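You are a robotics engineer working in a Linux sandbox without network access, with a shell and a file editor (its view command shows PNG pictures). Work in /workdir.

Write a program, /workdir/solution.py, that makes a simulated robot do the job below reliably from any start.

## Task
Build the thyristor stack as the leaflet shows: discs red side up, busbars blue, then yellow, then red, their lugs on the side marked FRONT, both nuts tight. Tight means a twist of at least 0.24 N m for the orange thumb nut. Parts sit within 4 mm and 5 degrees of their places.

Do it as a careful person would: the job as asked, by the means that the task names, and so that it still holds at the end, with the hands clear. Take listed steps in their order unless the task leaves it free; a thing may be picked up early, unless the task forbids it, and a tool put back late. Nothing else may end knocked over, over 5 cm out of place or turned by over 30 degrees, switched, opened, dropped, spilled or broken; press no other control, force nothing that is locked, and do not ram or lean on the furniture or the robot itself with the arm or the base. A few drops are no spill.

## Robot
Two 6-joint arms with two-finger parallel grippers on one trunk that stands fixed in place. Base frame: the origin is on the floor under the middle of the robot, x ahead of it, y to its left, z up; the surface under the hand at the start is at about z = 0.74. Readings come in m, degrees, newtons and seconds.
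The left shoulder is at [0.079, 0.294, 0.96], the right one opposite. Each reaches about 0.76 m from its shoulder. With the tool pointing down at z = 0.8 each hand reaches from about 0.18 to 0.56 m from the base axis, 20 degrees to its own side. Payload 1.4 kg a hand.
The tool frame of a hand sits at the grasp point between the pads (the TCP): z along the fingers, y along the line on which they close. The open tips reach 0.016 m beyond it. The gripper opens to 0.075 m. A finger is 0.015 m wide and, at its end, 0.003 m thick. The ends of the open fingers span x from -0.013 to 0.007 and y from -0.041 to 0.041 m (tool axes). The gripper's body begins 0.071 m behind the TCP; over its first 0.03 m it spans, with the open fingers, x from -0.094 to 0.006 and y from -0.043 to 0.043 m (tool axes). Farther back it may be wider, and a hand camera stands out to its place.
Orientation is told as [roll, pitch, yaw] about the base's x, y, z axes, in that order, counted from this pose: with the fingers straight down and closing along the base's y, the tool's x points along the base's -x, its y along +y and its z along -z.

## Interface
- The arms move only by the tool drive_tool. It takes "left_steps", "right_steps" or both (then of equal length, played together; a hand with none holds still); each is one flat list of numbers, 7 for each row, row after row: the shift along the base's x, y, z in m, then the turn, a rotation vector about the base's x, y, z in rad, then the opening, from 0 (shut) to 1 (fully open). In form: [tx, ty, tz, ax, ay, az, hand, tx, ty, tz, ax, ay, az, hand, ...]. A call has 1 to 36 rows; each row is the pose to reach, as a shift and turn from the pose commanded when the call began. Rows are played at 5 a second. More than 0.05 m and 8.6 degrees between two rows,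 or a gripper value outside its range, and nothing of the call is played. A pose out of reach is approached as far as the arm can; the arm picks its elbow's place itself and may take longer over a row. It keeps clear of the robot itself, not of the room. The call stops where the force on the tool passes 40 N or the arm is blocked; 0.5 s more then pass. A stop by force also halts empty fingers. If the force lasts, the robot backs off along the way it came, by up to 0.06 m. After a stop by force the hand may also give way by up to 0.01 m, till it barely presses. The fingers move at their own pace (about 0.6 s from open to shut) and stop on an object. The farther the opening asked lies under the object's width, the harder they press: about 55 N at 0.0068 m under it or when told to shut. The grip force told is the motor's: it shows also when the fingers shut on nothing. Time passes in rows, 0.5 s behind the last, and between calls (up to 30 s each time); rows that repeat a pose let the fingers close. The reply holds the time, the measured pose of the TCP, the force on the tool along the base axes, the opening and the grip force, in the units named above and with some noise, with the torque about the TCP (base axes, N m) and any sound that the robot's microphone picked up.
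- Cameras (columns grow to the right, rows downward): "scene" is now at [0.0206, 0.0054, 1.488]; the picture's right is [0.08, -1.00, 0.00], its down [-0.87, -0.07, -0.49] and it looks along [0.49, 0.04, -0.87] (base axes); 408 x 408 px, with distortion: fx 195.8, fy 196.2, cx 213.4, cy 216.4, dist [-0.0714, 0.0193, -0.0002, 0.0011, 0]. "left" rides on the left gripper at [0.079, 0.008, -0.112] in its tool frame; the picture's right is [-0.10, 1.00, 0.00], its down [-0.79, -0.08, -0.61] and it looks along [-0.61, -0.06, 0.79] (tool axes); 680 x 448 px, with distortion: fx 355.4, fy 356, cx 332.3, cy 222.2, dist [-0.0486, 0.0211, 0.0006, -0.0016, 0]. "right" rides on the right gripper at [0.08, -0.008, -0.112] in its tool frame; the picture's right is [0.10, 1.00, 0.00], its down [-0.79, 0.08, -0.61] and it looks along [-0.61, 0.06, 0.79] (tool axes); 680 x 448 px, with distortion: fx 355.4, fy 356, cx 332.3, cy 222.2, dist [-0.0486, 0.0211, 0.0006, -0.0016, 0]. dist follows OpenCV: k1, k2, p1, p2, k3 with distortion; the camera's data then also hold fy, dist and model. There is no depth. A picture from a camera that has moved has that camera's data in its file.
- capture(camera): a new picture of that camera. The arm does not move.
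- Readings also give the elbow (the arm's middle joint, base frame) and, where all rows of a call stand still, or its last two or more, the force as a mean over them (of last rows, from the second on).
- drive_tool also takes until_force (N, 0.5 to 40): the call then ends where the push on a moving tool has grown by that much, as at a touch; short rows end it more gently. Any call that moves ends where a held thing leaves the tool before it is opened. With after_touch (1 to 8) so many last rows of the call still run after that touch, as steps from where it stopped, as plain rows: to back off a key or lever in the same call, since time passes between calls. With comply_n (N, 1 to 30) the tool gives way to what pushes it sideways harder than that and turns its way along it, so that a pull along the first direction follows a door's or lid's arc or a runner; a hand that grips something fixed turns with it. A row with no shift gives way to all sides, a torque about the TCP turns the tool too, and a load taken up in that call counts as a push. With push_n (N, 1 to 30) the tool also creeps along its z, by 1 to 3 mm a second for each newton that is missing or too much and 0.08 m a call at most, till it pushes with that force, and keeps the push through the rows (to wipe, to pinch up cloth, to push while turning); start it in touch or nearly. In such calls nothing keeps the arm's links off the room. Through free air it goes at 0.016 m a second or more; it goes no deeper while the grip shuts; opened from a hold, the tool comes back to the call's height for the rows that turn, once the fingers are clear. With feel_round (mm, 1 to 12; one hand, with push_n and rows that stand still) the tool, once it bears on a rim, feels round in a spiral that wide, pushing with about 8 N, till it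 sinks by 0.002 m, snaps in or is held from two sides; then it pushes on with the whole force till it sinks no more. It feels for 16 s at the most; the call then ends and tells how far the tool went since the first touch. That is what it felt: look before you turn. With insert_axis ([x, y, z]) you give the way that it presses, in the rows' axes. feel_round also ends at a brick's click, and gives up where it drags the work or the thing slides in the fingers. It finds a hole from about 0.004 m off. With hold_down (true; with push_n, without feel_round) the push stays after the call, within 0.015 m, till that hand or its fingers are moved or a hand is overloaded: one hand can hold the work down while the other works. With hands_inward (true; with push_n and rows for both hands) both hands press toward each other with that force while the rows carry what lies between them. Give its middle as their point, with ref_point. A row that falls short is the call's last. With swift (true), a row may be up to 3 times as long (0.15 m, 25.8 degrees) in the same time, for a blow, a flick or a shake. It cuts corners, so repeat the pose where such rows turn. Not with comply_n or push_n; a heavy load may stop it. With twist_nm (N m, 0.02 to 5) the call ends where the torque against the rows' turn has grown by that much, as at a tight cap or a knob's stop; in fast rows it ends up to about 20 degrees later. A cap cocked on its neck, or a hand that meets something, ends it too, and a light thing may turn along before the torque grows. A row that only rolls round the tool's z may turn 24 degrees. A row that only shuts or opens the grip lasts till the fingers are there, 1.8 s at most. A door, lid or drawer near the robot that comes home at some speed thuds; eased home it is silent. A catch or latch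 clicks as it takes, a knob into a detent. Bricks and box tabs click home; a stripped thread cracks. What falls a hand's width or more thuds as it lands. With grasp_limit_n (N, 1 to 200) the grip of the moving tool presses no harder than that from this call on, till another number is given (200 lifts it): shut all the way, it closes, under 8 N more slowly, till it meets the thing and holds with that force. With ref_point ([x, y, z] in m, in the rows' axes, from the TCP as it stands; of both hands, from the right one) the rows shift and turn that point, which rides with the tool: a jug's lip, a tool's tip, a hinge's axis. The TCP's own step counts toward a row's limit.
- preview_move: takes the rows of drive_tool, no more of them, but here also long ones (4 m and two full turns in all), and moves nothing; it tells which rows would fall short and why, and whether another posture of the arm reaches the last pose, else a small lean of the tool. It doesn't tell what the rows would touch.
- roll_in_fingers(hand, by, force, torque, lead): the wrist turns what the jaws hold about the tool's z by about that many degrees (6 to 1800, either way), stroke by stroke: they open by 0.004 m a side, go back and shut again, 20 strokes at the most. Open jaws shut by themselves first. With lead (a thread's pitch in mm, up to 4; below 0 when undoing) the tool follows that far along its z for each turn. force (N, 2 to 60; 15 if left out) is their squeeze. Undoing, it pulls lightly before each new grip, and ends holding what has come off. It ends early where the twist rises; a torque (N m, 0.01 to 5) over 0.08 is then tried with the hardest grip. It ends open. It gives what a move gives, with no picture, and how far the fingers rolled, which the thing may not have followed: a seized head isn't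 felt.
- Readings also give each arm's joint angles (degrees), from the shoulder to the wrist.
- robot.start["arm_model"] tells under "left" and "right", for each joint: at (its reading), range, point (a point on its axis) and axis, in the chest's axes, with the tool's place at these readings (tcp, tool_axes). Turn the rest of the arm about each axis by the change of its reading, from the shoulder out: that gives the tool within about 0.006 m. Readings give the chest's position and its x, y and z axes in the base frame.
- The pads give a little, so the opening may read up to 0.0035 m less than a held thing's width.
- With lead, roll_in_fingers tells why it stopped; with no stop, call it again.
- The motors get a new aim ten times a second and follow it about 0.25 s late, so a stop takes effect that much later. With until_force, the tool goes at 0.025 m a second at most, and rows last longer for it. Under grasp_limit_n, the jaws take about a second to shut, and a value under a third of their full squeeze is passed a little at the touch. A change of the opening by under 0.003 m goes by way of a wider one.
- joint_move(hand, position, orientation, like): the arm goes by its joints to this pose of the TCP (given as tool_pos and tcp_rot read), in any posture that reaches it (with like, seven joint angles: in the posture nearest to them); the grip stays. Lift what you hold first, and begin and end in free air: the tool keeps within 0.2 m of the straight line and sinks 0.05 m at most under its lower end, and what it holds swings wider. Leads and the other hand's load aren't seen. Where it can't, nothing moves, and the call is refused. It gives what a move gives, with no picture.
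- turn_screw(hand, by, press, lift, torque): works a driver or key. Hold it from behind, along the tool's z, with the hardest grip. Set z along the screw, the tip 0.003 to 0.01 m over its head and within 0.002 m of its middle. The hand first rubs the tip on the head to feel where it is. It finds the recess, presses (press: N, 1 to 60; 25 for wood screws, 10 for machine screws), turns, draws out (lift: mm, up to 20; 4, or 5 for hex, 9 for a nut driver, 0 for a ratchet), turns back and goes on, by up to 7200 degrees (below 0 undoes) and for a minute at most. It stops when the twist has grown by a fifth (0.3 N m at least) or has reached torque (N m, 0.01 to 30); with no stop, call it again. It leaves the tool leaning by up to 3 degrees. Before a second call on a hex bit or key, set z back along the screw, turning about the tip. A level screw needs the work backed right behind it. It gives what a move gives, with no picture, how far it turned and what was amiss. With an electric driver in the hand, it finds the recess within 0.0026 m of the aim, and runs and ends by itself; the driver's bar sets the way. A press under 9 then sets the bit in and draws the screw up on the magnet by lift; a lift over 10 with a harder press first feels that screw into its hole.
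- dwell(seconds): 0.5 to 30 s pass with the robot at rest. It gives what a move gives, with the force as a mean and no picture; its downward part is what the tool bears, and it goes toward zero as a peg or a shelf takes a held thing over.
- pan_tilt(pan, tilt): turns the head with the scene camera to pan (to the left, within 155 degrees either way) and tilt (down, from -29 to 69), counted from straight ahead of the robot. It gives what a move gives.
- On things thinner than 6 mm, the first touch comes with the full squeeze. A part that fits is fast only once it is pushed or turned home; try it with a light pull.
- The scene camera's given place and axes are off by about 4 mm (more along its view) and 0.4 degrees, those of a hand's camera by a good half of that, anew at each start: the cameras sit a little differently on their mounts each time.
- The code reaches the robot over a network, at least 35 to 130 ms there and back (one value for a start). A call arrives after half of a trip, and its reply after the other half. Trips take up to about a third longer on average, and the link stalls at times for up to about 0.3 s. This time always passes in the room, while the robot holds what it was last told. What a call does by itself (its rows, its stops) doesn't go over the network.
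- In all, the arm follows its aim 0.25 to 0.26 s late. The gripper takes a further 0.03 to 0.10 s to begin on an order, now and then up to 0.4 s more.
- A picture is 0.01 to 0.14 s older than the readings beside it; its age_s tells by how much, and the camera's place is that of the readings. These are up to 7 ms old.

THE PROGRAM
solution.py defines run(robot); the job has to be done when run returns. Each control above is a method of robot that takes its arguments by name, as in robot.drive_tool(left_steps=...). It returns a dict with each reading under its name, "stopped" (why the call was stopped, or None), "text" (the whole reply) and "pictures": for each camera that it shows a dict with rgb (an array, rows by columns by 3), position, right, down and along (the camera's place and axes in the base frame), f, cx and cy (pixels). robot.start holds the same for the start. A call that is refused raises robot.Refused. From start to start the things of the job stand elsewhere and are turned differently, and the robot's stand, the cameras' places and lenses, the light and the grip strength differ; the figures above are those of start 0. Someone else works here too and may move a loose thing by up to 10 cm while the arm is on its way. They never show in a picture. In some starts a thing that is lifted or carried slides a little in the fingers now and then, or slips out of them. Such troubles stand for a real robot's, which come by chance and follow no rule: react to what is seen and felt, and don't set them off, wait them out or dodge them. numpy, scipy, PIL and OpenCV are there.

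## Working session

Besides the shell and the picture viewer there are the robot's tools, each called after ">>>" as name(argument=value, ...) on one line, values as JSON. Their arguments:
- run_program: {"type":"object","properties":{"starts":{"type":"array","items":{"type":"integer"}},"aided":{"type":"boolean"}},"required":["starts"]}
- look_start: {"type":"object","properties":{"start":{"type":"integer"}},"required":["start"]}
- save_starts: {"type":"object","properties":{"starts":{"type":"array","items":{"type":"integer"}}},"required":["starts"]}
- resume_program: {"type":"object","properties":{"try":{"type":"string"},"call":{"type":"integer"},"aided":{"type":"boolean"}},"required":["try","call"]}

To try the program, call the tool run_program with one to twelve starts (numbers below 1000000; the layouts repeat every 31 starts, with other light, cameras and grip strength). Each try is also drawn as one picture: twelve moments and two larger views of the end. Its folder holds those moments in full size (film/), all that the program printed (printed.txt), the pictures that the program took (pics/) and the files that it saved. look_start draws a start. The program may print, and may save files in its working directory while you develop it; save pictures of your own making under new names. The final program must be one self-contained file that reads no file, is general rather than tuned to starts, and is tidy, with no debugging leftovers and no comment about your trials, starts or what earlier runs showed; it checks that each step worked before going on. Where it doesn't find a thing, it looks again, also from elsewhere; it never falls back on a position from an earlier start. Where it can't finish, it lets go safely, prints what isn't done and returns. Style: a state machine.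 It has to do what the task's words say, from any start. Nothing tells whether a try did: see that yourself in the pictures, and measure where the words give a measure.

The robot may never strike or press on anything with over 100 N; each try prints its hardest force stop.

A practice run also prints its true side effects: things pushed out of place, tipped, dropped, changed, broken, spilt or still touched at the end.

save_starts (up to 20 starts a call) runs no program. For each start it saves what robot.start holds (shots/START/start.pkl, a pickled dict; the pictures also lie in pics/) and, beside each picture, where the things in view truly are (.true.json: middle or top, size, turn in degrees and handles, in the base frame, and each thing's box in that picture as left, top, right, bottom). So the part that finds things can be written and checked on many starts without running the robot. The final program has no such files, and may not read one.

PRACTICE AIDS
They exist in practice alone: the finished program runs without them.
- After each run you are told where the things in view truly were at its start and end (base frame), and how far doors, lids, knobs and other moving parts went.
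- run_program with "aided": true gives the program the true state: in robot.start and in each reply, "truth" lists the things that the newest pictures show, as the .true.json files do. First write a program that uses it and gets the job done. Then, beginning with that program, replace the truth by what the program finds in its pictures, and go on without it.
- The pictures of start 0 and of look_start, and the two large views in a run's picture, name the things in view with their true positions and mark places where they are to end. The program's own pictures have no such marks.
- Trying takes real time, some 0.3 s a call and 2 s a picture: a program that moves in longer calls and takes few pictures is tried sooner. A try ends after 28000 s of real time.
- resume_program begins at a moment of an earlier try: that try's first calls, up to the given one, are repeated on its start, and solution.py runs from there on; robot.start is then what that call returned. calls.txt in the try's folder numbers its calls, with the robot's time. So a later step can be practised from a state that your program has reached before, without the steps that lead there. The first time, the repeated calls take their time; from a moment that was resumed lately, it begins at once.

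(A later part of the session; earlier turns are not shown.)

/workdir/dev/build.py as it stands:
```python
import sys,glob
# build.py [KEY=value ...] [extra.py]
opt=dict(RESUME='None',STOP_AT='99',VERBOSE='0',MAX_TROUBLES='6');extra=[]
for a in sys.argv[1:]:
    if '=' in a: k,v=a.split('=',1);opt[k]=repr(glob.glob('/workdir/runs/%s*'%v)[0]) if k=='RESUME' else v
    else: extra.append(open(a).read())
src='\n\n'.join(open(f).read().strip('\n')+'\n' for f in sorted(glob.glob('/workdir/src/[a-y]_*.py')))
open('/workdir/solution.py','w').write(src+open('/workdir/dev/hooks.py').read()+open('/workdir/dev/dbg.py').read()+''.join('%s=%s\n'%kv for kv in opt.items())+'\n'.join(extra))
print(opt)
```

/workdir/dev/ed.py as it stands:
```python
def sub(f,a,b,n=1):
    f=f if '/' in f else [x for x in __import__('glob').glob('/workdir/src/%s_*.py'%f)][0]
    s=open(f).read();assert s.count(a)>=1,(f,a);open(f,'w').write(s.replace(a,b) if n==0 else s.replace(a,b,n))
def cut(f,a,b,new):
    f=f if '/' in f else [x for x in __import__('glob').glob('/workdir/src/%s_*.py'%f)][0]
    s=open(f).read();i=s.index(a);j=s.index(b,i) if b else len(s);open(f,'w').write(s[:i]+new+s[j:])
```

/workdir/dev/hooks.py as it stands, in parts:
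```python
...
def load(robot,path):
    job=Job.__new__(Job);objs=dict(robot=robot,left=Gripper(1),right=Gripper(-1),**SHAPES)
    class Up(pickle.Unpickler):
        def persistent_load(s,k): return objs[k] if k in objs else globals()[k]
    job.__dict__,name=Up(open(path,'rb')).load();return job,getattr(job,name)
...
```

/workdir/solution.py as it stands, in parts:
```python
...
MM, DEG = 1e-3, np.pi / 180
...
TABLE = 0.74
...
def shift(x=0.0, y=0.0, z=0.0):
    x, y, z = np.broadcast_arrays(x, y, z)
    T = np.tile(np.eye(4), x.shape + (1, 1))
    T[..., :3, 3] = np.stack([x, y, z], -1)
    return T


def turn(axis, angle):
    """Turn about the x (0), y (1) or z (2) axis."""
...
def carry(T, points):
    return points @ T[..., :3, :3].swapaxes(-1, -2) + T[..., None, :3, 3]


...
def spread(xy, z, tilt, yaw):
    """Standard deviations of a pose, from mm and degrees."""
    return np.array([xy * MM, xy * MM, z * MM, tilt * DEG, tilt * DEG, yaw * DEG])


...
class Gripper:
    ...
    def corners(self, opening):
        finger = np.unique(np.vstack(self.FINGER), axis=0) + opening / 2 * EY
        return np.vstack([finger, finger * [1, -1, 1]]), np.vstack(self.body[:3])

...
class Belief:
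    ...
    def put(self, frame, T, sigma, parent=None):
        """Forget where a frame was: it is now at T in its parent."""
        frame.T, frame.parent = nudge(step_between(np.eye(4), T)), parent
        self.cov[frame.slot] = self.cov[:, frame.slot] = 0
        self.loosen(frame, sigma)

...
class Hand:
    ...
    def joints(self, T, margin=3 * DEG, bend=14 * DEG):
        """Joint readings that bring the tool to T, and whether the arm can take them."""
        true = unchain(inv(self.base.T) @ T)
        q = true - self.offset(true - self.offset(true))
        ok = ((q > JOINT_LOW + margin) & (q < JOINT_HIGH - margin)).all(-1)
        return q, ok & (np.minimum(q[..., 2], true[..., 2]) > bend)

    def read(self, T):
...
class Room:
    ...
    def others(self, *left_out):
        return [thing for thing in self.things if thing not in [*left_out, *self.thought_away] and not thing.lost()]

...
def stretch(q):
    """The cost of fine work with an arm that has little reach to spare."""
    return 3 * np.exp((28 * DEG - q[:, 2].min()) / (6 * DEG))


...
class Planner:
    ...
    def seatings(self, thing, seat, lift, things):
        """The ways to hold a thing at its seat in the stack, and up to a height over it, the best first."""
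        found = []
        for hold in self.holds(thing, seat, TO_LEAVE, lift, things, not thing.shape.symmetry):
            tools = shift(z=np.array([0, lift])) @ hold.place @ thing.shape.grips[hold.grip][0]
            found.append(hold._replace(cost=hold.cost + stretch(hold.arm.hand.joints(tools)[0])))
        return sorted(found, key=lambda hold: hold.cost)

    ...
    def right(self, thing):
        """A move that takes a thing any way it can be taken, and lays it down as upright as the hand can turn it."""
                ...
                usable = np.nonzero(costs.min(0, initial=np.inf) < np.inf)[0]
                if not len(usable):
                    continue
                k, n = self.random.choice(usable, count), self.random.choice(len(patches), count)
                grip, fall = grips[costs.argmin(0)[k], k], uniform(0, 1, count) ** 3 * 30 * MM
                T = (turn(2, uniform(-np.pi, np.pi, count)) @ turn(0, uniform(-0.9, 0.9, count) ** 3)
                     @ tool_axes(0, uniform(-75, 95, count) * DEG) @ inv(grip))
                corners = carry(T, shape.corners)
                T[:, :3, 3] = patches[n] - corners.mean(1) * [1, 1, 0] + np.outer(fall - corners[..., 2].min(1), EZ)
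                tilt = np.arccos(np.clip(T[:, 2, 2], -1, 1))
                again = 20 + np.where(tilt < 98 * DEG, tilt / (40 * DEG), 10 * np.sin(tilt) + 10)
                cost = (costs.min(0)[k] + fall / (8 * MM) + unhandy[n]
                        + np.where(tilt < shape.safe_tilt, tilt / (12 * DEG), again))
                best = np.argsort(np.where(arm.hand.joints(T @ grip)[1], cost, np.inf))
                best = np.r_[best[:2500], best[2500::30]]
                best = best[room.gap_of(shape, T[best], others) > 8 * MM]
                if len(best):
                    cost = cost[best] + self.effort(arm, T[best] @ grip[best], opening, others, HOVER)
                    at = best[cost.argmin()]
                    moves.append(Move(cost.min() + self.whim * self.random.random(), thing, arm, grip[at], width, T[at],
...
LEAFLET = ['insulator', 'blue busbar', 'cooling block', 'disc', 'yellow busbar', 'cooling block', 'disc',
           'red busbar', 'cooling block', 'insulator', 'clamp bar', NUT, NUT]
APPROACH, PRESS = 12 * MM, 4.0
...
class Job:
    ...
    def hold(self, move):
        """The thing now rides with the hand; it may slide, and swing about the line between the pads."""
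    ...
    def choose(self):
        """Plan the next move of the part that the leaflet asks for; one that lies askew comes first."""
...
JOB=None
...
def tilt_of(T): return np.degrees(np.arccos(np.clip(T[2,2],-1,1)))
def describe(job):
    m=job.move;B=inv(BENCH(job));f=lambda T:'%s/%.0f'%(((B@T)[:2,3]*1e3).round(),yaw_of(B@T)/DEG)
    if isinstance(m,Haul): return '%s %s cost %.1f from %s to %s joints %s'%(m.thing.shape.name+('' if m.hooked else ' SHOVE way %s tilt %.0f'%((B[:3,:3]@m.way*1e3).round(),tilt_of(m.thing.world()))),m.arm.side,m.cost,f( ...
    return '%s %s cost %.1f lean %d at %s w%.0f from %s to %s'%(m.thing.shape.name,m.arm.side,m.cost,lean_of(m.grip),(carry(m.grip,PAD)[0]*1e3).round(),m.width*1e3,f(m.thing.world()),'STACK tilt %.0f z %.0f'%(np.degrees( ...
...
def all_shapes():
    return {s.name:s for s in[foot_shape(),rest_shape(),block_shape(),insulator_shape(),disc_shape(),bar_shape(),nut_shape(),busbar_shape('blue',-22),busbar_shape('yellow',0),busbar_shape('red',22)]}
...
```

>>> run_program(starts=[24,26,29,30], aided=true)

```text
start 24: the program ran to its end; ended at 1567 s after 958 calls; force stops 0; side effects: none; picture: runs/026_start24/film.png
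truly, at the start (base frame, m): brown insulator middle [0.528, 0.094, 0.749], turned -12.0 degrees; blue-tipped busbar middle [0.289, -0.04, 0.762], turned -132.0 degrees; cooling block middle [0.507, 0.226, 0.752], turned -133.0 degrees; disc thyristor middle [0.447, 0.133, 0.75], turned -123.0 degrees; yellow-tipped busbar middle [0.363, -0.108, 0.762], turned -132.0 degrees; cooling block middle [0.615, 0.191, 0.752], turned 52.0 degrees; disc thyristor middle [0.375, 0.03, 0.75], turned -148.0 degrees; red-tipped busbar middle [0.507, -0.201, 0.761], turned 142.0 degrees; cooling block middle [0.651, 0.101, 0.752], turned -137.0 degrees; brown insulator middle [0.465, 0.049, 0.749], turned 51.0 degrees; clamp bar middle [0.727, -0.016, 0.745], turned -85.0 degrees; orange thumb nut middle [0.646, -0.056, 0.75], turned -118.0 degrees; orange thumb nut middle [0.63, -0.127, 0.75], turned -137.0 degrees; stack foot middle [0.544, -0.021, 0.834], turned -135.0 degrees; busbar rest middle [0.376, -0.12, 0.745], turned -132.0 degrees
truly, at the end (base frame, m): brown insulator middle [0.546, -0.021, 0.896], turned 14.0 degrees; blue-tipped busbar middle [0.533, -0.01, 0.784], turned -135.0 degrees; cooling block middle [0.545, -0.023, 0.788], turned -136.0 degrees; disc thyristor middle [0.543, -0.021, 0.852], turned 133.0 degrees; yellow-tipped busbar middle [0.533, -0.01, 0.829], turned -135.0 degrees; cooling block middle [0.544, -0.021, 0.833], turned 45.0 degrees; disc thyristor middle [0.544, -0.023, 0.807], turned -128.0 degrees; red-tipped busbar middle [0.533, -0.008, 0.874], turned -135.0 degrees; cooling block middle [0.546, -0.022, 0.878], turned -136.0 degrees; brown insulator middle [0.545, -0.022, 0.764], turned 41.0 degrees; clamp bar middle [0.546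, -0.022, 0.91], turned 45.0 degrees; orange thumb nut middle [0.515, -0.051, 0.925], turned -113.0 degrees; orange thumb nut middle [0.574, 0.008, 0.925], turned -85.0 degrees; busbar rest middle [0.376, -0.119, 0.745], turned -133.0 degrees
truly, parts that move: printer power switch slides from 0 (shut) to 10 (open) mm: 0 at the start, 0 to 0 on the way, 0 at the end
#33 TROUBLE the right arm does not reach that far
Trouble: the right arm does not reach that far.
#36 TROUBLE the right arm does not reach that far
Trouble: the right arm does not reach that far.
#40 TROUBLE the right arm does not reach that far
Trouble: the right arm does not reach that far.
#236 TROUBLE the yellow busbar slipped out
Trouble: the yellow busbar slipped out.
#364 TROUBLE the disc slipped out
Trouble: the disc slipped out.
#956 FINISH 3184s 
The stack is built, and both nuts are tight.

start 26: the program ran to its end; ended at 1260 s after 789 calls; force stops 0; side effects: none; picture: runs/026_start26/film.png
truly, at the start (base frame, m): brown insulator middle [0.54, 0.122, 0.749], turned -127.0 degrees; blue-tipped busbar middle [0.29, -0.032, 0.762], turned -131.0 degrees; cooling block middle [0.549, 0.247, 0.752], turned -129.0 degrees; disc thyristor middle [0.453, 0.156, 0.75], turned -120.0 degrees; yellow-tipped busbar middle [0.365, -0.099, 0.762], turned -131.0 degrees; cooling block middle [0.624, 0.179, 0.752], turned -144.0 degrees; disc thyristor middle [0.379, 0.049, 0.75], turned -167.0 degrees; red-tipped busbar middle [0.465, -0.181, 0.762], turned -143.0 degrees; cooling block middle [0.655, 0.088, 0.752], turned -139.0 degrees; brown insulator middle [0.494, 0.059, 0.749], turned 50.0 degrees; clamp bar middle [0.733, -0.066, 0.745], turned -121.0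 degrees; orange thumb nut middle [0.669, -0.009, 0.75], turned -19.0 degrees; orange thumb nut middle [0.593, -0.112, 0.75], turned -128.0 degrees; busbar rest middle [0.378, -0.11, 0.745], turned -131.0 degrees; stack foot middle [0.544, -0.021, 0.834], turned -135.0 degrees
truly, at the end (base frame, m): brown insulator middle [0.545, -0.022, 0.764], turned -162.0 degrees; blue-tipped busbar middle [0.532, -0.01, 0.785], turned -135.0 degrees; cooling block middle [0.546, -0.022, 0.788], turned -135.0 degrees; disc thyristor middle [0.546, -0.022, 0.807], turned -132.0 degrees; yellow-tipped busbar middle [0.533, -0.01, 0.829], turned -135.0 degrees; cooling block middle [0.545, -0.021, 0.832], turned -136.0 degrees; disc thyristor middle [0.545, -0.021, 0.852], turned -104.0 degrees; red-tipped busbar middle [0.531, -0.008, 0.874], turned -135.0 degrees; cooling block middle [0.545, -0.022, 0.877], turned -135.0 degrees; brown insulator middle [0.546, -0.023, 0.896], turned 35.0 degrees; clamp bar middle [0.544, -0.022, 0.91], turned -134.0 degrees; orange thumb nut middle [0.515, -0.051, 0.924], turned 153.0 degrees; orange thumb nut middle [0.574, 0.008, 0.925], turned -100.0 degrees; busbar rest middle [0.378, -0.11, 0.745], turned -131.0 degrees
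truly, parts that move: printer power switch slides from 0 (shut) to 10 (open) mm: 0 at the start, 0 to 0 on the way, 0 at the end
#421 TROUBLE the clamp bar slipped out
Trouble: the clamp bar slipped out.
#787 FINISH 2599s 
The stack is built, and both nuts are tight.

start 29: the program ran to its end; ended at 1413 s after 831 calls; force stops 0; side effects: none; picture: runs/026_start29/film.png
truly, at the start (base frame, m): brown insulator middle [0.47, 0.062, 0.749], turned 36.0 degrees; blue-tipped busbar middle [0.3, -0.105, 0.762], turned -175.0 degrees; cooling block middle [0.505, 0.195, 0.752], turned -149.0 degrees; disc thyristor middle [0.416, 0.105, 0.75], turned -53.0 degrees; yellow-tipped busbar middle [0.369, -0.187, 0.762], turned -136.0 degrees; cooling block middle [0.561, 0.119, 0.752], turned -129.0 degrees; disc thyristor middle [0.343, 0.025, 0.75], turned -157.0 degrees; red-tipped busbar middle [0.438, -0.259, 0.762], turned -136.0 degrees; cooling block middle [0.655, 0.096, 0.752], turned 51.0 degrees; brown insulator middle [0.396, -0.041, 0.749], turned -132.0 degrees; clamp bar middle [0.686, 0.001, 0.745], turned -115.0 degrees; orange thumb nut middle [0.582, -0.092, 0.75], turned -144.0 degrees; orange thumb nut middle [0.555, -0.157, 0.75], turned -162.0 degrees; busbar rest middle [0.381, -0.199, 0.745], turned -136.0 degrees; stack foot middle [0.509, -0.057, 0.834], turned -135.0 degrees; leaflet middle [0.691, -0.245, 0.873], turned -138.0 degrees
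truly, at the end (base frame, m): brown insulator middle [0.51, -0.058, 0.896], turned 47.0 degrees; blue-tipped busbar middle [0.498, -0.044, 0.785], turned -135.0 degrees; cooling block middle [0.51, -0.056, 0.788], turned -136.0 degrees; disc thyristor middle [0.51, -0.056, 0.807], turned -52.0 degrees; yellow-tipped busbar middle [0.497, -0.045, 0.829], turned -135.0 degrees; cooling block middle [0.509, -0.056, 0.832], turned -136.0 degrees; disc thyristor middle [0.51, -0.056, 0.852], turned -160.0 degrees; red-tipped busbar middle [0.498, -0.043, 0.874], turned -135.0 degrees; cooling block middle [0.51, -0.058, 0.877], turned 44.0 degrees; brown insulator middle [0.509, -0.057, 0.764], turned -126.0 degrees; clamp bar middle [0.509, -0.058, 0.91], turned 45.0 degrees; orange thumb nut middle [0.479, -0.086, 0.924], turned 64.0 degrees; orange thumb nut middle [0.539, -0.027, 0.925], turned -128.0 degrees; busbar rest middle [0.38, -0.198, 0.745], turned -137.0 degrees
#35 TROUBLE the insulator slipped out
Trouble: the insulator slipped out.
#176 TROUBLE the yellow busbar slipped out
Trouble: the yellow busbar slipped out.
#619 TROUBLE the thumb nut is not seen clearly
Trouble: the thumb nut is not seen clearly.
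#829 FINISH 2771s 
The stack is built, and both nuts are tight.

start 30: the program ran to its end; ended at 1298 s after 755 calls; force stops 0; side effects: none; picture: runs/026_start30/film.png
truly, at the start (base frame, m): brown insulator middle [0.65, -0.103, 0.749], turned 112.0 degrees; blue-tipped busbar middle [0.293, -0.122, 0.762], turned -134.0 degrees; cooling block middle [0.453, 0.151, 0.752], turned 18.0 degrees; disc thyristor middle [0.437, -0.004, 0.75], turned -136.0 degrees; yellow-tipped busbar middle [0.365, -0.192, 0.762], turned -134.0 degrees; cooling block middle [0.555, 0.109, 0.752], turned -138.0 degrees; disc thyristor middle [0.329, 0.026, 0.75], turned -111.0 degrees; red-tipped busbar middle [0.436, -0.262, 0.762], turned -134.0 degrees; cooling block middle [0.615, 0.037, 0.752], turned -135.0 degrees; brown insulator middle [0.377, -0.067, 0.749], turned -133.0 degrees; clamp bar middle [0.624, -0.043, 0.745], turned -136.0 degrees; orange thumb nut middle [0.566, -0.114, 0.75], turned -135.0 degrees; orange thumb nut middle [0.521, -0.193, 0.75], turned 4.0 degrees; busbar rest middle [0.377, -0.204, 0.745], turned -134.0 degrees; stack foot middle [0.474, -0.092, 0.834], turned -135.0 degrees; leaflet middle [0.691, -0.29, 0.873], turned -141.0 degrees
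truly, at the end (base frame, m): brown insulator middle [0.476, -0.092, 0.896], turned 99.0 degrees; blue-tipped busbar middle [0.463, -0.08, 0.785], turned -135.0 degrees; cooling block middle [0.475, -0.092, 0.788], turned 44.0 degrees; disc thyristor middle [0.474, -0.092, 0.852], turned -157.0 degrees; yellow-tipped busbar middle [0.463, -0.08, 0.829], turned -135.0 degrees; cooling block middle [0.475, -0.091, 0.833], turned -135.0 degrees; disc thyristor middle [0.475, -0.092, 0.807], turned -78.0 degrees; red-tipped busbar middle [0.462, -0.078, 0.874], turned -135.0 degrees; cooling block middle [0.476, -0.092, 0.878], turned -135.0 degrees; brown insulator middle [0.474, -0.092, 0.764], turned -50.0 degrees; clamp bar middle [0.475, -0.091, 0.91], turned -135.0 degrees; orange thumb nut middle [0.444, -0.121, 0.925], turned -92.0 degrees; orange thumb nut middle [0.504, -0.062, 0.925], turned 50.0 degrees; busbar rest middle [0.377, -0.204, 0.745], turned -134.0 degrees; stack foot middle [0.474, -0.092, 0.834], turned -135.0 degrees
#544 TROUBLE the thumb nut is not seen
Trouble: the thumb nut is not seen.
#753 FINISH 2764s 
The stack is built, and both nuts are tight.
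```

```bash
cd /workdir; sed -n '/READ_FOOT/,$p' runs/026_start24/log.txt | head -60 | cut -c1-200; python3 - <<'E'
import pickle,numpy as np
np.set_printoptions(precision=1,suppress=True,linewidth=200)
for p in pickle.load(open('/workdir/runs/026_start24/plays.pkl','rb')):
    if 22<p['n']<52: print(p['n'],p['side'],p['held'],np.degrees(p['aim']))
E
```

```text
#13 READ_FOOT 49s 
#16  look l 0.78 seen 11 innov 2.5  
#16  lettered True shown 1.00 [23.07 43.77 65.96]
#16 CHOOSE 59s 
#16 FETCH 61s insulator right cost 56.0 lean -20 at [0. 0. 7.] w42 from [   6. -106.]/49 to STACK tilt 6 z 17
#19  look r 0.82 seen 9 innov 1.9  | insu 0.72/57/1 true-est [-5.43  2.07 -0.03] tilt 0
#27  look r 0.81 seen 9 innov 2.0  | insu 0.89/53/2 true-est [-4.6   1.87 -0.97] tilt 0 inhand [-0.22 -0.9   2.26  0.19 -0.08 -0.02]
#27 BRING 90s 
#30 LOWER 110s 
#31  look l 0.75 seen 10 innov 2.1   inhand [-0.22 -0.9   2.26  0.19 -0.08 -0.02]
#33  look r 0.28>0.69 seen 5 innov 2.9   inhand [-0.22 -0.98  2.19  0.19 -0.09 -0.03]
#33  both insu n 2 l0.84/45/3 r0.67/52/1 moved 2.3 true-est [-3.92  0.55  0.14] tilt 6  inhand [-0.21 -1.09  1.55 -1.14  0.46 -0.04]
#33 TROUBLE the right arm does not reach that far
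#33 RECOVER 116s 
#35  look r 0.72 seen 6 innov 0.1  | insu 0.77/53/5 true-est [-3.9   0.68 -0.6 ] tilt 6 inhand [-0.24 -1.13  2.16 -0.99  0.42 -0.04]
#35 BRING 120s 
#36 TROUBLE the right arm does not reach that far
#36 RECOVER 126s 
#38  look r 0.78 seen 9 innov 2.0  | insu 0.79/53/3 true-est [-4.2   1.53 -1.36] tilt 6 inhand [-0.34 -1.16  2.36 -0.81  0.42 -0.03]
#39 BRING 139s 
#40 TROUBLE the right arm does not reach that far
#40 RECOVER 144s 
#42  look r 0.83 seen 10 innov 1.2  | insu 0.81/52/2 true-est [-3.25  0.49 -0.13] tilt 6 inhand [-0.39 -1.39  1.85 -0.66  0.38 -0.04]
#43 SET_ASIDE 151s 
#51  look r 0.47>0.52 seen 7 innov 1.1  | insu 0.60/50/1 true-est [-3.28  1.63  0.12] tilt 0
#51 CHOOSE 169s 
#51 FETCH 176s disc right cost 5.0 lean 40 at [0. 0. 8.] w50 from [ -41. -179.]/43 to [ 65. 106.]/9
#53  look r 0.76 seen 5 innov 2.8  | disc 0.76/59/3 true-est [-2.66  0.83 -0.02] tilt 0
#55  look r 0.72 seen 5 innov 0.6  | disc 0.77/57/1 true-est [-2.62  0.84 -0.01] tilt 0
#59  look r 0.75 seen 5 innov 1.2  | disc 0.86/49/5 true-est [0.07 1.37 0.16] tilt 1 inhand [-2.95  2.21 -2.07 -0.05 -0.17  0.07]
#59 SET_ASIDE 204s 
#66  look r 0.75 seen 6 innov 2.9  | disc 0.82/61/3 true-est [-5.62 -0.55  0.22] tilt 0
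#66 CHOOSE 227s 
#66 FETCH 230s insulator left cost 19.8 lean 35 at [ 0. -0.  8.] w42 from [ 49. -74.]/45 to [ -19. -144.]/57
#68  look l 0.80 seen 11 innov 1.0  | insu 0.87/60/9 true-est [-3.84  1.39 -0.28] tilt 0
#74  look l 0.83 seen 11 innov 1.4  | insu 0.78/49/1 true-est [-3.79  0.33  0.08] tilt 0 inhand [ 0.84  0.99  1.41 -0.36  0.28 -0.  ]
#74 SET_ASIDE 249s 
#81  look l 0.80 seen 13 innov 1.5  | insu 0.87/61/1 true-est [-3.18  1.17 -0.05] tilt 0
#81 CHOOSE 264s 
#81 FETCH 265s insulator left cost 12.8 lean 61 at [ 0. -0. 12.] w42 from [ -19. -142.]/57 to STACK tilt 0 z 19
#84  look l 0.73 seen 12 innov 0.6  | insu 0.84/63/0 true-est [-3.17  1.05 -0.03] tilt 0
#90  look l 0.72 seen 12 innov 0.5  | insu 0.84/37/2 true-est [-3.58 -0.69  0.06] tilt 1 inhand [-0.15 -0.45 -0.78 -1.81  1.22 -0.05]
#90 BRING 283s 
#93 LOWER 295s 
#98  look r 0.80 seen 5 innov 1.3   inhand [-0.14 -0.45 -0.78 -1.81  1.22 -0.05]
#99  look l 0.71 seen 7 innov 0.5   inhand [-0.14 -0.45 -0.78 -1.81  1.22 -0.05]
#99  both insu n 2 r0.70/33/1 l0.78/37/0 moved 1.1 true-est [-4.25  0.55  0.04] tilt 2  inhand [-0.7  -1.11 -0.84 -1.6   1.23 -0.07]
#106  look r 0.80 seen 5 innov 0.4   inhand [-0.73 -1.13 -0.83 -1.59  1.22 -0.07]
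#107  look l 0.67 seen 7 innov 0.2   inhand [-0.73 -1.14 -0.83 -1.59  1.22 -0.07]
#107  both insu n 2 r0.75/32/0 l0.89/37/0 moved 0.9 true-est [-5.17  0.53 -0.1 ] tilt 2  inhand [-0.64 -0.99 -0.79 -1.51  1.25 -0.07]
#112 CHECK 326s 
#113  look r 0.76 seen 6 innov 0.5  
#114  look l 0.70 seen 6 innov 2.1 disc!0.55/33/1 
#114  both insu n 2 r0.76/49/1 l0.70/63/3 moved 0.8 true-est [-3.97  0.6   0.16] tilt 0  seat [ 0.05  0.46  0.02 -1.15  1.1   0.01]
#114 CHOOSE 330s 
#114 FETCH 331s blue busbar left cost 4.0 lean 0 at [-22. -48.   6.] w18 from [ 194. -151.]/2 to [   1. -126.]/10
#118  look l 0.81 seen 9 innov 1.0  | blue 0.76/45/5 true-est [-5.03  2.45 -0.28] tilt 0
#124  look l 0.87 seen 8 innov 1.1  | blue 1.00/25/2 true-est [-3.98  2.45 -0.41] tilt 1 inhand [-0.13  0.83 -2.09 -0.46 -0.59  0.47]
#124 SET_ASIDE 352s 
#131  look l 0.84 seen 10 innov 1.3  | blue 0.92/63/8 true-est [-4.35  1.76 -0.42] tilt 0
23 right None [  52.6   58.4   59.5   36.8  -18.2 -113.7]
24 right None [  52.6   58.4   59.5   36.8  -18.2 -113.7]
25 right None [  52.6   58.4   59.5   36.8  -18.2 -113.7]
26 right insulator [  52.6   54.    58.1   42.5  -18.2 -113.8]
28 right insulator [ 46.8  61.4  27.7  71.7 -20.8 -78.3]
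29 right insulator [ 42.   78.5  10.7  69.8 -20.6 -83.4]
30 left None [ -2.2   5.  143.5  -7.8 -58.3  68.7]
34 right insulator [ 42.   78.5  10.7  69.8 -20.6 -83.4]
36 right insulator [ 48.5  62.7  39.   60.4 -22.2 -76. ]
37 right insulator [ 48.5  60.6  33.9  67.6 -22.2 -76. ]
39 left None [ 15.3 -12.2  91.7  77.2  -2.5  15.9]
40 right insulator [ 47.   50.1  61.8  49.9 -21.8 -77.8]
41 right insulator [ 47.   46.8  58.2  56.7 -21.8 -77.9]
43 left None [ 15.4 -12.2  91.7  77.2  -2.5  16.2]
44 right insulator [  49.2   47.2   73.5   34.7  -18.4 -111.9]
45 right insulator [  49.2   49.4   74.    31.9  -18.4 -111.9]
46 right insulator [  49.2   51.2   74.2   29.8  -18.4 -111.9]
47 right None [  49.2   51.2   74.2   29.8  -18.4 -111.9]
48 right None [  49.2   51.2   74.2   29.8  -18.4 -111.9]
49 right None [  51.3   45.7   75.2   35.1  -18.7 -109.8]
```

```bash
cd /workdir; for s in 24 26 29 30; do echo == $s; awk '/ THREAD /{f=1} / CHOOSE /{f=0} f' runs/026_start$s/log.txt | grep "both\|wiggle\|TROUBLE" | cut -c1-190; done; echo; awk -F' ' '{n=substr($1,2)+0} n>=596 && n<=665' runs/026_start29/log.txt | grep -v "twist\|RUN_DOWN" | cut -c1-180 | head -60
```

```text
== 24
#619  both thum n 2 l0.78/18/0 r0.79/19/0 moved 1.4 true-est [-5.08  1.18 -0.45] tilt 0 z 0.95 yaw -85.0  inhand [-0.01  0.02  0.5  -0.01  0.13 -0.02]
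#622  both thum n 2 l0.76/17/0 r0.89/19/0 moved 0.6 true-est [-5.49  1.31 -0.5 ] tilt 0 z 0.939 yaw -85.0  inhand [ 0.14 -0.2   0.45 -0.17  0.04 -0.01]
#627  both thum n 2 l0.72/18/0 r0.84/19/0 moved 1.6 true-est [-5.45  0.46 -0.19] tilt 0 z 0.923 yaw -85.0  inhand [ 0.01  0.01  0.46 -0.09  0.07 -0.02]
#743  both thum n 2 l0.84/25/0 r0.90/20/0 moved 0.8 true-est [-6.4   1.51 -0.65] tilt 0 z 0.944 yaw -88.0  inhand [-0.44  0.25 -1.34 -0.01  0.3   0.01]
#746  both thum n 2 l0.84/25/0 r0.85/20/0 moved 1.8 true-est [-5.83  0.85 -0.63] tilt 0 z 0.938 yaw -88.0  inhand [-0.74  0.43 -1.45  0.1   0.43  0.03]
#752  both thum n 2 l0.96/23/2 r0.85/20/0 moved 0.8 true-est [-5.9   1.3  -0.91] tilt 0 z 0.922 yaw -88.0  inhand [-0.26  0.1  -1.24  0.04  0.44  0.  ]
== 26
#472  both thum n 2 l0.79/19/0 r0.79/19/0 moved 1.3 true-est [ 0.1   2.78 -0.39] tilt 0 z 0.948 yaw -100.0  inhand [ 0.33 -0.55  0.79 -0.25 -0.09  0.03]
#475  both thum n 2 l0.70/20/0 r0.79/19/0 moved 0.7 true-est [-0.54  2.93 -0.19] tilt 0 z 0.938 yaw -99.0  inhand [-0.02 -0.14  0.69 -0.16 -0.06  0.03]
#478  wiggle 2.5 [-0.61  1.19  5.49  0.68  0.01  0.09] -> [ 0.43  0.33  1.68 -0.02  0.06 -0.18]
#481  both thum n 2 l0.65/20/0 r0.84/19/0 moved 0.6 true-est [ 0.54  3.23 -0.1 ] tilt 0 z 0.923 yaw -99.0  inhand [-0.17  0.06  0.64 -0.43 -0.33  0.03]
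#590  both thum n 2 l0.71/21/0 r0.72/18/0 l0.76/21/0 r0.78/18/0 r0.94/18/0 l0.76/21/1 moved 3.2 true-est [-0.1   1.21 -0.18] tilt 1 z 0.942 yaw 2.0  inhand [ 0.17  0.84 -1.16 -1.71 -3.08 -0.
#594  both thum n 2 l0.78/23/2 r0.95/19/1 moved 1.9 true-est [-0.96  0.99 -0.81] tilt 3 z 0.937 yaw 3.0  inhand [-0.76  1.05 -1.27 -1.67 -2.58 -0.24]
#600  wiggle 2.5 [ 0.29  0.63  4.88  0.26  0.11 -0.3 ] -> [ 0.93  0.03  1.28 -0.31 -0.01 -0.13]
#603  both thum n 2 l0.82/22/0 r0.95/19/1 moved 1.4 true-est [-0.18  2.55  0.02] tilt 0 z 0.922 yaw 3.0  inhand [-0.94  1.09 -0.75 -1.56 -2.81 -0.18]
== 29
#494  both thum n 2 l0.88/16/0 r0.83/18/0 moved 1.6 true-est [ 4.98  3.14 -0.28] tilt 0 z 0.948 yaw -128.0  inhand [-0.22  0.35  1.08 -0.32 -0.23 -0.02]
#497  both thum n 2 l0.88/16/0 r0.83/18/1 moved 0.6 true-est [ 5.16  3.8  -0.22] tilt 0 z 0.939 yaw -128.0  inhand [-0.36  0.54  1.09 -0.28 -0.16 -0.04]
#503  both thum n 2 l0.94/17/0 r0.83/18/0 moved 1.4 true-est [ 4.8   3.49 -0.15] tilt 0 z 0.923 yaw -127.0  inhand [-0.55  0.67  0.98 -0.55 -0.38 -0.01]
#642  both thum n 2 l0.83/24/1 r0.91/23/1 moved 0.7 true-est [ 3.23  1.42 -0.06] tilt 1 z 0.945 yaw -120.0  inhand [-0.05  0.02 -1.05 -0.29 -0.74  0.05]
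#647  both thum n 2 l0.75/24/0 r0.91/23/0 moved 0.6 true-est [ 4.06  1.92 -0.34] tilt 1 z 0.938 yaw -121.0  inhand [-0.24  0.24 -1.03 -0.23 -0.76  0.04]
#653  both thum n 2 l0.83/24/1 r0.95/21/1 moved 0.8 true-est [3.87 1.63 0.13] tilt 0 z 0.922 yaw -120.0  inhand [-0.21  0.28 -0.98 -0.02 -0.46  0.01]
== 30
#435  both thum n 2 l0.71/17/1 r0.77/26/1 moved 0.5 true-est [-14.23   3.34  -0.59] tilt 1 z 0.946 yaw 50.0  inhand [-0.43  0.46 -0.06  0.42  0.41  0.02]
#439  both thum n 2 l0.83/18/1 r0.77/26/1 moved 0.5 true-est [-13.44   2.9   -1.12] tilt 0 z 0.941 yaw 50.0  inhand [-0.48  0.6  -0.07  0.56  0.49  0.02]
#447  both thum n 2 l0.65/17/0 r0.92/26/0 moved 0.9 true-est [-13.88   3.39  -0.32] tilt 0 z 0.923 yaw 50.0  inhand [-0.59  0.66 -0.09  0.47  0.53  0.03]
#564  both thum n 2 l0.85/20/0 r0.88/26/0 moved 0.9 true-est [-14.06   4.28  -0.47] tilt 0 z 0.947 yaw -93.0  inhand [-0.5   0.28  0.57 -0.09  0.07  0.07]
#567  both thum n 2 l0.89/19/0 r0.85/26/1 moved 0.2 true-est [-13.87   4.63  -0.6 ] tilt 1 z 0.941 yaw -92.0  inhand [-0.4   0.16  0.69 -0.09  0.03  0.07]
#576  both thum n 2 l0.95/19/1 r0.85/27/0 moved 1.0 true-est [-13.29   4.49  -1.14] tilt 0 z 0.922 yaw -92.0  inhand [-0.18 -0.2   0.91 -0.05 -0.01  0.07]

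#600  look r 0.63 seen 6 innov 1.8 insu!0.43/49/1 | thum 0.95/40/5 true-est [ 4.83  3.64 -0.13] tilt 0 z 0.74 yaw -144.0
#606  look r 0.66 seen 8 innov 0.3  | thum 0.85/26/6 true-est [ 9.16  2.77 -0.42] tilt 0 z 0.775 yaw -144.0 inhand [-1.45  2.   -1.11  0.24  0.08 -0.28]
#606 SET_ASIDE 1756s 
#613  found thumb nut  true-est [18.97 10.55  0.77] tilt 35 z 0.732 yaw -161.0
#613  look r 0.60 seen 1 innov 2.5  | thum 0.75/28/6 true-est [18.97 10.55  0.77] tilt 35 z 0.732 yaw -161.0
#613 CHOOSE 1795s 
#613 EXAMINE 1795s 
#616  look l 0.72 seen 1 innov 0.4 thum!0.40/40/4 | thum 0.40/40/4 true-est [18.97 10.55  0.77] tilt 35 z 0.732 yaw -161.0
#619  look r 0.64 seen 12 innov 0.7 thum!0.42/40/2 | thum 0.42/40/2 true-est [18.94 10.54  0.76] tilt 35 z 0.732 yaw -161.0
#619 TROUBLE the thumb nut is not seen clearly
#619 RECOVER 1814s 
#622 CHOOSE 1822s 
#622 SEARCH 1822s 
#624  found thumb nut  true-est [ 1.95  4.57 -0.73] tilt 35 z 0.732 yaw -161.0
#624  look l 0.85 seen 3 innov 0.9  | thum 0.78/40/7 true-est [ 1.95  4.57 -0.73] tilt 35 z 0.732 yaw -161.0
#624  room mat [-273.64 -251.95] [277.37 757.29] leaflet [  9.81 268.28  -0.37] -2 lost [] owed 194 odd 1
#624 SEARCH 1827s 
#624 CHOOSE 1827s 
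#624 EXAMINE 1827s 
#627  look r 0.81 seen 1 innov 0.7  | thum 0.94/32/2 true-est [ 1.89  4.89 -0.76] tilt 35 z 0.732 yaw -161.0
#630  look l 0.73 seen 3 innov 0.6  | thum 0.80/40/3 true-est [ 2.23  4.76 -0.61] tilt 35 z 0.732 yaw -161.0
#630 CHOOSE 1846s 
#630 FETCH 1846s thumb nut right cost 6.4 lean 60 at [ 0.  0. 13.] w31 from [ -42. -181.]/46 to STACK tilt 0 z 188
#633  look r 0.83 seen 1 innov 0.4  | thum 1.00/32/1 true-est [ 2.19  4.82 -0.64] tilt 35 z 0.732 yaw -161.0
#638  look r 0.75 seen 1 innov 0.0  | thum 0.87/23/1 true-est [ 2.04  3.41 -1.23] tilt 36 z 0.769 yaw -161.0 inhand [ 0.25 -0.22 -0.96 -0.5  -0.71  0.01]
#638 BRING 1864s 
#640 THREAD 1874s 
#641  look l 0.77 seen 11 innov 0.4   inhand [ 0.25 -0.22 -0.96 -0.5  -0.71  0.01]
#642  look r 0.69 seen 3 innov 0.5 insu!0.49/37/1  inhand [ 0.26 -0.22 -0.95 -0.5  -0.71  0.01]
#642  both thum n 2 l0.83/24/1 r0.91/23/1 moved 0.7 true-est [ 3.23  1.42 -0.06] tilt 1 z 0.945 yaw -120.0  inhand [-0.05  0.02 -1.05 -0.29 -0.74  0.05]
#646  look l 0.76 seen 10 innov 0.1   inhand [-0.03  0.01 -1.05 -0.29 -0.74  0.05]
#647  look r 0.70 seen 3 innov 0.4 insu!0.49/37/1  inhand [-0.11  0.06 -1.04 -0.3  -0.76  0.05]
#647  both thum n 2 l0.75/24/0 r0.91/23/0 moved 0.6 true-est [ 4.06  1.92 -0.34] tilt 1 z 0.938 yaw -121.0  inhand [-0.24  0.24 -1.03 -0.23 -0.76  0.04]
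#652  look l 0.77 seen 11 innov 0.1   inhand [-0.23  0.23 -1.02 -0.23 -0.76  0.04]
#653  look r 0.68 seen 3 innov 0.8 insu!0.39/41/2  inhand [-0.5   0.41 -1.02 -0.28 -0.83  0.05]
#653  both thum n 2 l0.83/24/1 r0.95/21/1 moved 0.8 true-est [3.87 1.63 0.13] tilt 0 z 0.922 yaw -120.0  inhand [-0.21  0.28 -0.98 -0.02 -0.46  0.01]
#658  look r 0.73 seen 4 innov 0.7 insu!0.53/38/4 | thum 0.84/32/7 true-est [ 3.43  2.61 -0.76] tilt 0 z 0.922 yaw 144.0
#659  look l 0.79 seen 12 innov 0.0  | thum 0.79/24/3 true-est [ 3.6   2.35 -0.87] tilt 0 z 0.922 yaw 144.0
#659 CHOOSE 1920s 
#659 REACH_NUT 1920s 
#662  look l 0.68 seen 12 innov 0.9 disc!0.47/36/0 disc!0.53/51/3 insu!0.41/27/0 | thum 0.96/28/2 true-est [ 3.77  2.2  -0.71] tilt 0 z 0.922 yaw 144.0
#663  look r 0.79 seen 6 innov 0.6 insu!0.52/21/2 | thum 0.88/40/3 true-est [ 3.74  1.83 -0.51] tilt 0 z 0.922 yaw 144.0
```

```bash
cd /workdir; awk -F' ' '{n=substr($1,2)+0} n>=534 && n<=562' runs/026_start30/log.txt | grep -v "twist\|RUN_DOWN" | cut -c1-180 | head -30; grep -h " FETCH " runs/02[2356]_start*/log.txt | sed 's/^#[0-9]* FETCH [0-9]*s //' | awk '{for(i=1;i<=NF;i++) if($i=="cost") print $(i+1), $0}' | sort -rn | head -14 | cut -c1-150
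```

```text
#538 LEAVE_NUT 1670s 
#540  look r 0.81 seen 2 innov 0.7  | thum 0.82/40/1 true-est [-14.14   2.75  -0.69] tilt 0 z 0.916 yaw 84.0
#541  look l 0.73 seen 10 innov 0.1  | thum 0.85/40/2 true-est [-13.96   2.85  -0.82] tilt 0 z 0.916 yaw 84.0
#541 CHOOSE 1675s 
#541 FETCH 1675s thumb nut right cost 7.7 lean 52 at [ 0. -0. 11.] w31 from [-50.  81.]/47 to STACK tilt 0 z 188
#544  look r 0.54 seen 5 innov 0.6 thum!0.47/32/14 insu!0.49/47/0 | thum 0.47/32/14 true-est [-72.59  33.37   0.08] tilt 0 z 0.74 yaw -142.0
#544 TROUBLE the thumb nut is not seen
#544 RECOVER 1682s 
#549 CHOOSE 1695s 
#549 SEARCH 1695s 
#551  found thumb nut  true-est [-14.36   2.56   0.06] tilt 0 z 0.74 yaw -142.0
#551  look r 0.80 seen 3 innov 1.0  | thum 0.57/40/6 true-est [-14.36   2.56   0.06] tilt 0 z 0.74 yaw -142.0
#551  room mat [-281.8  -250.53] [275.76 767.22] leaflet [-29.69 303.53   0.12] -6 lost [] owed 341 odd 33
#551 SEARCH 1701s 
#551 CHOOSE 1701s 
#551 FETCH 1701s thumb nut right cost 6.2 lean 35 at [ 0. -0. 10.] w31 from [-108.  112.]/45 to STACK tilt 0 z 188
#553  look r 0.73 seen 1 innov 0.6  | thum 0.80/40/1 true-est [-14.33   3.     0.03] tilt 0 z 0.74 yaw -142.0
#560  look r 0.80 seen 1 innov 0.0  | thum 0.96/26/0 true-est [-13.73   2.88  -0.54] tilt 0 z 0.778 yaw -141.0 inhand [-0.49  0.28  0.57 -0.08  0.06  0.07]
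#560 BRING 1719s 
#562 THREAD 1731s 
56.0 insulator right cost 56.0 lean -20 at [0. 0. 7.] w42 from [   6. -106.]/49 to STACK tilt 6 z 17
25.0 insulator left cost 25.0 lean 57 at [ 1.  1. 18.] w42 from [0. 4.]/50 to [  -6. -171.]/63
22.7 insulator left cost 22.7 lean 57 at [ 1.  2. 18.] w42 from [-1.  4.]/40 to [  20. -152.]/51
19.8 insulator left cost 19.8 lean 35 at [ 0. -0.  8.] w42 from [ 49. -74.]/45 to [ -19. -144.]/57
15.2 insulator left cost 15.2 lean 20 at [ 0. -0.  7.] w42 from [   7. -106.]/48 to [ -37. -165.]/56
15.1 clamp bar left cost 15.1 lean 20 at [ 0. -0.  6.] w30 from [-110. -118.]/91 to [   0. -133.]/176
15.0 insulator left cost 15.0 lean 20 at [0. 0. 7.] w42 from [ 29. -87.]/48 to [  59. -162.]/55
13.1 insulator left cost 13.1 lean 28 at [-0.  0.  7.] w42 from [ -99. -105.]/45 to [  -2. -207.]/26
13.0 insulator left cost 13.0 lean 20 at [-0. -0.  7.] w42 from [  56. -111.]/42 to [ -63. -136.]/34
12.9 insulator right cost 12.9 lean 0 at [0. 0. 6.] w42 from [ 60. -79.]/44 to [ 128. -215.]/-11
12.8 insulator left cost 12.8 lean 61 at [ 0. -0. 12.] w42 from [ -19. -142.]/57 to STACK tilt 0 z 19
12.5 clamp bar left cost 12.5 lean 20 at [0. 0. 6.] w30 from [ -93. -120.]/87 to [ -53. -123.]/174
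12.4 clamp bar right cost 12.4 lean 52 at [50. -0.  7.] w30 from [-40. -91.]/-8 to STACK tilt 0 z 167
12.4 clamp bar left cost 12.4 lean 10 at [0. 0. 5.] w30 from [-102. -130.]/90 to [ -56. -114.]/-180
```

```bash
cd /workdir; cat > /tmp/e4.py <<'E'
exec(open('/workdir/dev/ed.py').read())
sub('h','''            found.append(hold._replace(cost=hold.cost + stretch(hold.arm.hand.joints(tools)[0])))
''','''            cost = stretch(hold.arm.hand.joints(tools)[0])
            if cost < 5 + 4 * self.whim:
                found.append(hold._replace(cost=hold.cost + cost))
''')
sub('h','fall / (8 * MM)','fall / (3 * MM)')
E
python3 /tmp/e4.py; python3 dev/build.py MAX_TROUBLES=20 >/dev/null; cat > /tmp/pl.py <<'E'
import sys,glob,pickle,time
exec(open('/workdir/solution.py').read())
SHAPES=all_shapes()
class R:
    n=0;truth=[];Refused=Exception
for f in sys.argv[1:]:
  for seed in range(3):
    job,state=load(R(),f);JOB=job;job.planner.random=np.random.default_rng(seed);t=time.time()
    try: s=job.choose();print(f[-32:],s.__name__,describe(job),'%.0fs'%(time.time()-t))
    except Trouble as e: print(f[-32:],e)
E
ls runs/026_start29/ck_59*; python3 /tmp/pl.py runs/026_start24/ck_016_choose.pkl $(ls runs/026_start29/ck_59*choose.pkl | tail -1) | cut -c1-200
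```

```text
runs/026_start29/ck_592_leave_nut.pkl
runs/026_start29/ck_595_choose.pkl
runs/026_start29/ck_595_fetch.pkl
ns/026_start24/ck_016_choose.pkl fetch disc left cost 0.9 lean 0 at [0. 0. 6.] w50 from [  84. -156.]/50 to [ 107. -206.]/45 8s
ns/026_start24/ck_016_choose.pkl fetch disc left cost 2.5 lean 20 at [-0.  0.  7.] w50 from [ -41. -178.]/43 to [ 73. -97.]/10 8s
ns/026_start24/ck_016_choose.pkl fetch disc left cost 1.5 lean 0 at [0. 0. 5.] w50 from [ -41. -178.]/43 to [  34. -205.]/46 8s
ns/026_start29/ck_595_choose.pkl fetch thumb nut right cost 5.5 lean 54 at [-3.  2. 11.] w31 from [-27.  77.]/49 to [ -49. -158.]/23 RIGHT tilt 0 -> 2 fall 19 2s
ns/026_start29/ck_595_choose.pkl fetch thumb nut right cost 6.0 lean 54 at [-3.  2. 11.] w31 from [-27.  77.]/49 to [-145. -181.]/34 RIGHT tilt 0 -> 4 fall 19 2s
ns/026_start29/ck_595_choose.pkl fetch thumb nut right cost 5.7 lean 54 at [-3.  2. 11.] w31 from [-27.  77.]/49 to [  23. -132.]/33 RIGHT tilt 0 -> 5 fall 19 2s
```

```bash
cd /workdir; (cd /tmp/mk; NOISE=1 SEED=1 OMP_NUM_THREADS=1 timeout 540 python3 /workdir/dev/mock.py 24 26 5 0 2 4 6 8 10 12 14 16 18 21 22 > /tmp/mk/out.txt 2>&1 &) ; cd /tmp/mk2; NOISE=1 SEED=1 OMP_NUM_THREADS=1 timeout 540 python3 /workdir/dev/mock.py 25 27 28 30 1 3 7 9 11 13 15 17 19 20 23 > /tmp/mk2/out.txt 2>&1; sleep 3; cat /tmp/mk/out.txt /tmp/mk2/out.txt | grep -v "^Trouble\|^The stack" | awk '/^start/{s=$2;next} /calls/{printf "%s:%s/%s ", s,$6,$12; next} {print "\n" s, substr($0,1,200)}' | head -30
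```

```text
24:13/7 26:13/3 5:13/2 0:13/5 2:13/4 4:13/6 6:13/5 8:13/1 10:13/3 12:13/4 14:13/1 16:13/4 
18   TROUBLE the insulator is not found | 10 insulator right cost 5.1 lean -24 at [0. 0. 9.] w42 from [17. 72.]/-64 to [  42. -115.]/-159 RIGHT tilt 0 -> 1 fall 20 ['run', 'choose']

18   TROUBLE the insulator is not found | 10 insulator right cost 5.1 lean -24 at [0. 0. 9.] w42 from [17. 72.]/-64 to [  42. -115.]/-159 RIGHT tilt 0 -> 1 fall 20 ['run', 'choose']

18   TROUBLE the insulator is not found | 10 insulator right cost 5.1 lean -24 at [0. 0. 9.] w42 from [17. 72.]/-64 to [  42. -115.]/-159 RIGHT tilt 0 -> 1 fall 20 ['run', 'choose']

18   TROUBLE the insulator is not found | 10 insulator right cost 5.1 lean -24 at [0. 0. 9.] w42 from [17. 72.]/-64 to [  42. -115.]/-159 RIGHT tilt 0 -> 1 fall 20 ['run', 'choose']

18   TROUBLE the insulator is not found | 10 insulator right cost 5.1 lean -24 at [0. 0. 9.] w42 from [17. 72.]/-64 to [  42. -115.]/-159 RIGHT tilt 0 -> 1 fall 20 ['run', 'choose']

18   TROUBLE the insulator is not found | 10 insulator right cost 5.1 lean -24 at [0. 0. 9.] w42 from [17. 72.]/-64 to [  42. -115.]/-159 RIGHT tilt 0 -> 1 fall 20 ['run', 'choose']

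18   TROUBLE the insulator is not found | 10 insulator right cost 5.1 lean -24 at [0. 0. 9.] w42 from [17. 72.]/-64 to [  42. -115.]/-159 RIGHT tilt 0 -> 1 fall 20 ['run', 'choose']

18   TROUBLE the insulator is not found | 10 insulator right cost 5.1 lean -24 at [0. 0. 9.] w42 from [17. 72.]/-64 to [  42. -115.]/-159 RIGHT tilt 0 -> 1 fall 20 ['run', 'choose']

18   TROUBLE the insulator is not found | 10 insulator right cost 5.1 lean -24 at [0. 0. 9.] w42 from [17. 72.]/-64 to [  42. -115.]/-159 RIGHT tilt 0 -> 1 fall 20 ['run', 'choose']
18:9/7 21:13/5 25:13/2 27:13/2 28:13/3 30:13/2 1:13/7 3:13/5 7:13/2 9:13/6 11:13/4 13:13/2 15:13/6 17:13/5 
19    route fails: held cooling block ends [[-182.88 -182.06   64.45]

19  [ 200.66  399.1    50.68]] gaps [18.66 16.01] q [[ 47.42  72.41  20.8   38.86   5.81  -8.69]

19  [-23.68  63.6   41.12  29.35  13.84 -20.42]] apart [128.75 560.79] partner [-111.72 -414.36  280.  ]

19   TROUBLE the right arm finds no free way | 3 cooling block right cost 9.8 lean 35 at [0. 0. 9.] w56 from [-190. -182.]/13 to [196. 404.]/-44 ['run', 'set_aside', 'travel', 'route', 'route']
19:13/4 20:13/1 23:13/2 
```

```bash
cd /workdir; cat > /tmp/e5.py <<'E'
exec(open('/workdir/dev/ed.py').read())
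sub('h','''T[:, :3, 3] = patches[n] - corners.mean(1) * [1, 1, 0] + np.outer''','''T[:, :3, 3] += patches[n] - corners.mean(1) * [1, 1, 0] + np.outer''')
sub('h','fall / (3 * MM)','fall / (5 * MM)')
E
python3 /tmp/e5.py; python3 dev/build.py MAX_TROUBLES=20 >/dev/null; python3 /tmp/pl.py runs/026_start29/ck_595_choose.pkl | cut -c1-200; cat > /tmp/tu.py <<'E'
import sys,glob,pickle,time
exec(open('/workdir/solution.py').read())
SHAPES=all_shapes()
class R:
    n=0;truth=[];Refused=Exception
f=sorted(glob.glob('/workdir/runs/026_start26/ck_*choose.pkl'))
rng=np.random.default_rng(0)
for name,rolls,ck in(('thumb nut',(180,90),f[-6]),('disc',(180,),f[12]),('insulator',(180,90),f[12]),('cooling block',(180,90),f[12]),('clamp bar',(180,90),f[14]),('red busbar',(180,),f[12])):
  for roll in rolls:
    job,state=load(R(),ck);JOB=job
    ths=[t for t in job.room.others(*job.stack) if t.shape.name==name]
    if not ths: print(name,'none');continue
    th=ths[0];T=job.foot.T@shift(-0.02,-0.14)@turn(2,rng.uniform(-3,3))@turn(0,roll*DEG);T[2,3]+=TABLE-carry(T,th.shape.corners)[:,2].min()
    job.belief.put(th,T,spread(1,1,1,1))
    for k in range(3):
        t=time.time();m=job.planner.right(th)
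        if not m: print(name,roll,'no move');break
        job.move=m;print(describe(job)[:150],'%.0fs'%(time.time()-t))
        if tilt_of(m.goal)<th.shape.safe_tilt/DEG: break
        G=m.goal.copy();break
E
python3 /tmp/tu.py
```

```text
ns/026_start29/ck_595_choose.pkl fetch thumb nut right cost 5.8 lean 54 at [-3.  2. 11.] w31 from [-27.  77.]/49 to [  65. -181.]/38 RIGHT tilt 0 -> 6 fall 0 2s
ns/026_start29/ck_595_choose.pkl fetch thumb nut right cost 6.2 lean 54 at [-3.  2. 11.] w31 from [-27.  77.]/49 to [  41. -181.]/-2 RIGHT tilt 0 -> 5 fall 0 2s
ns/026_start29/ck_595_choose.pkl fetch thumb nut right cost 6.0 lean 54 at [-3.  2. 11.] w31 from [-27.  77.]/49 to [-103. -157.]/44 RIGHT tilt 0 -> 5 fall 0 2s
thumb nut left cost 24.0 lean -162 at [ 0.  0. 13.] w31 from [ -20. -140.]/47 to [ -32. -188.]/15 RIGHT tilt 180 -> 94 fall 0 2s
thumb nut left cost 2.1 lean 54 at [-0. -6.  8.] w31 from [ -20. -140.]/-79 to [  39. -155.]/-168 RIGHT tilt 90 -> 8 fall 1 2s
disc none
insulator left cost 36.0 lean 162 at [-0.  1. 13.] w42 from [ -20. -140.]/-158 to [  83. -183.]/161 RIGHT tilt 180 -> 179 fall 1 1s
insulator left cost 7.9 lean -108 at [-1. -4. 10.] w42 from [ -20. -140.]/-166 to [  60. -116.]/-168 RIGHT tilt 90 -> 54 fall 0 2s
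cooling block left cost 10.6 lean 114 at [-34.   0.  13.] w56 from [ -20. -140.]/108 to [  49. -134.]/44 RIGHT tilt 180 -> 59 fall 1 3s
cooling block 90 no move
clamp bar left cost 28.6 lean -168 at [25.  0.  5.] w30 from [ -20. -140.]/37 to [ -60. -162.]/-88 RIGHT tilt 180 -> 98 fall 5 2s
clamp bar 90 no move
red busbar none
```

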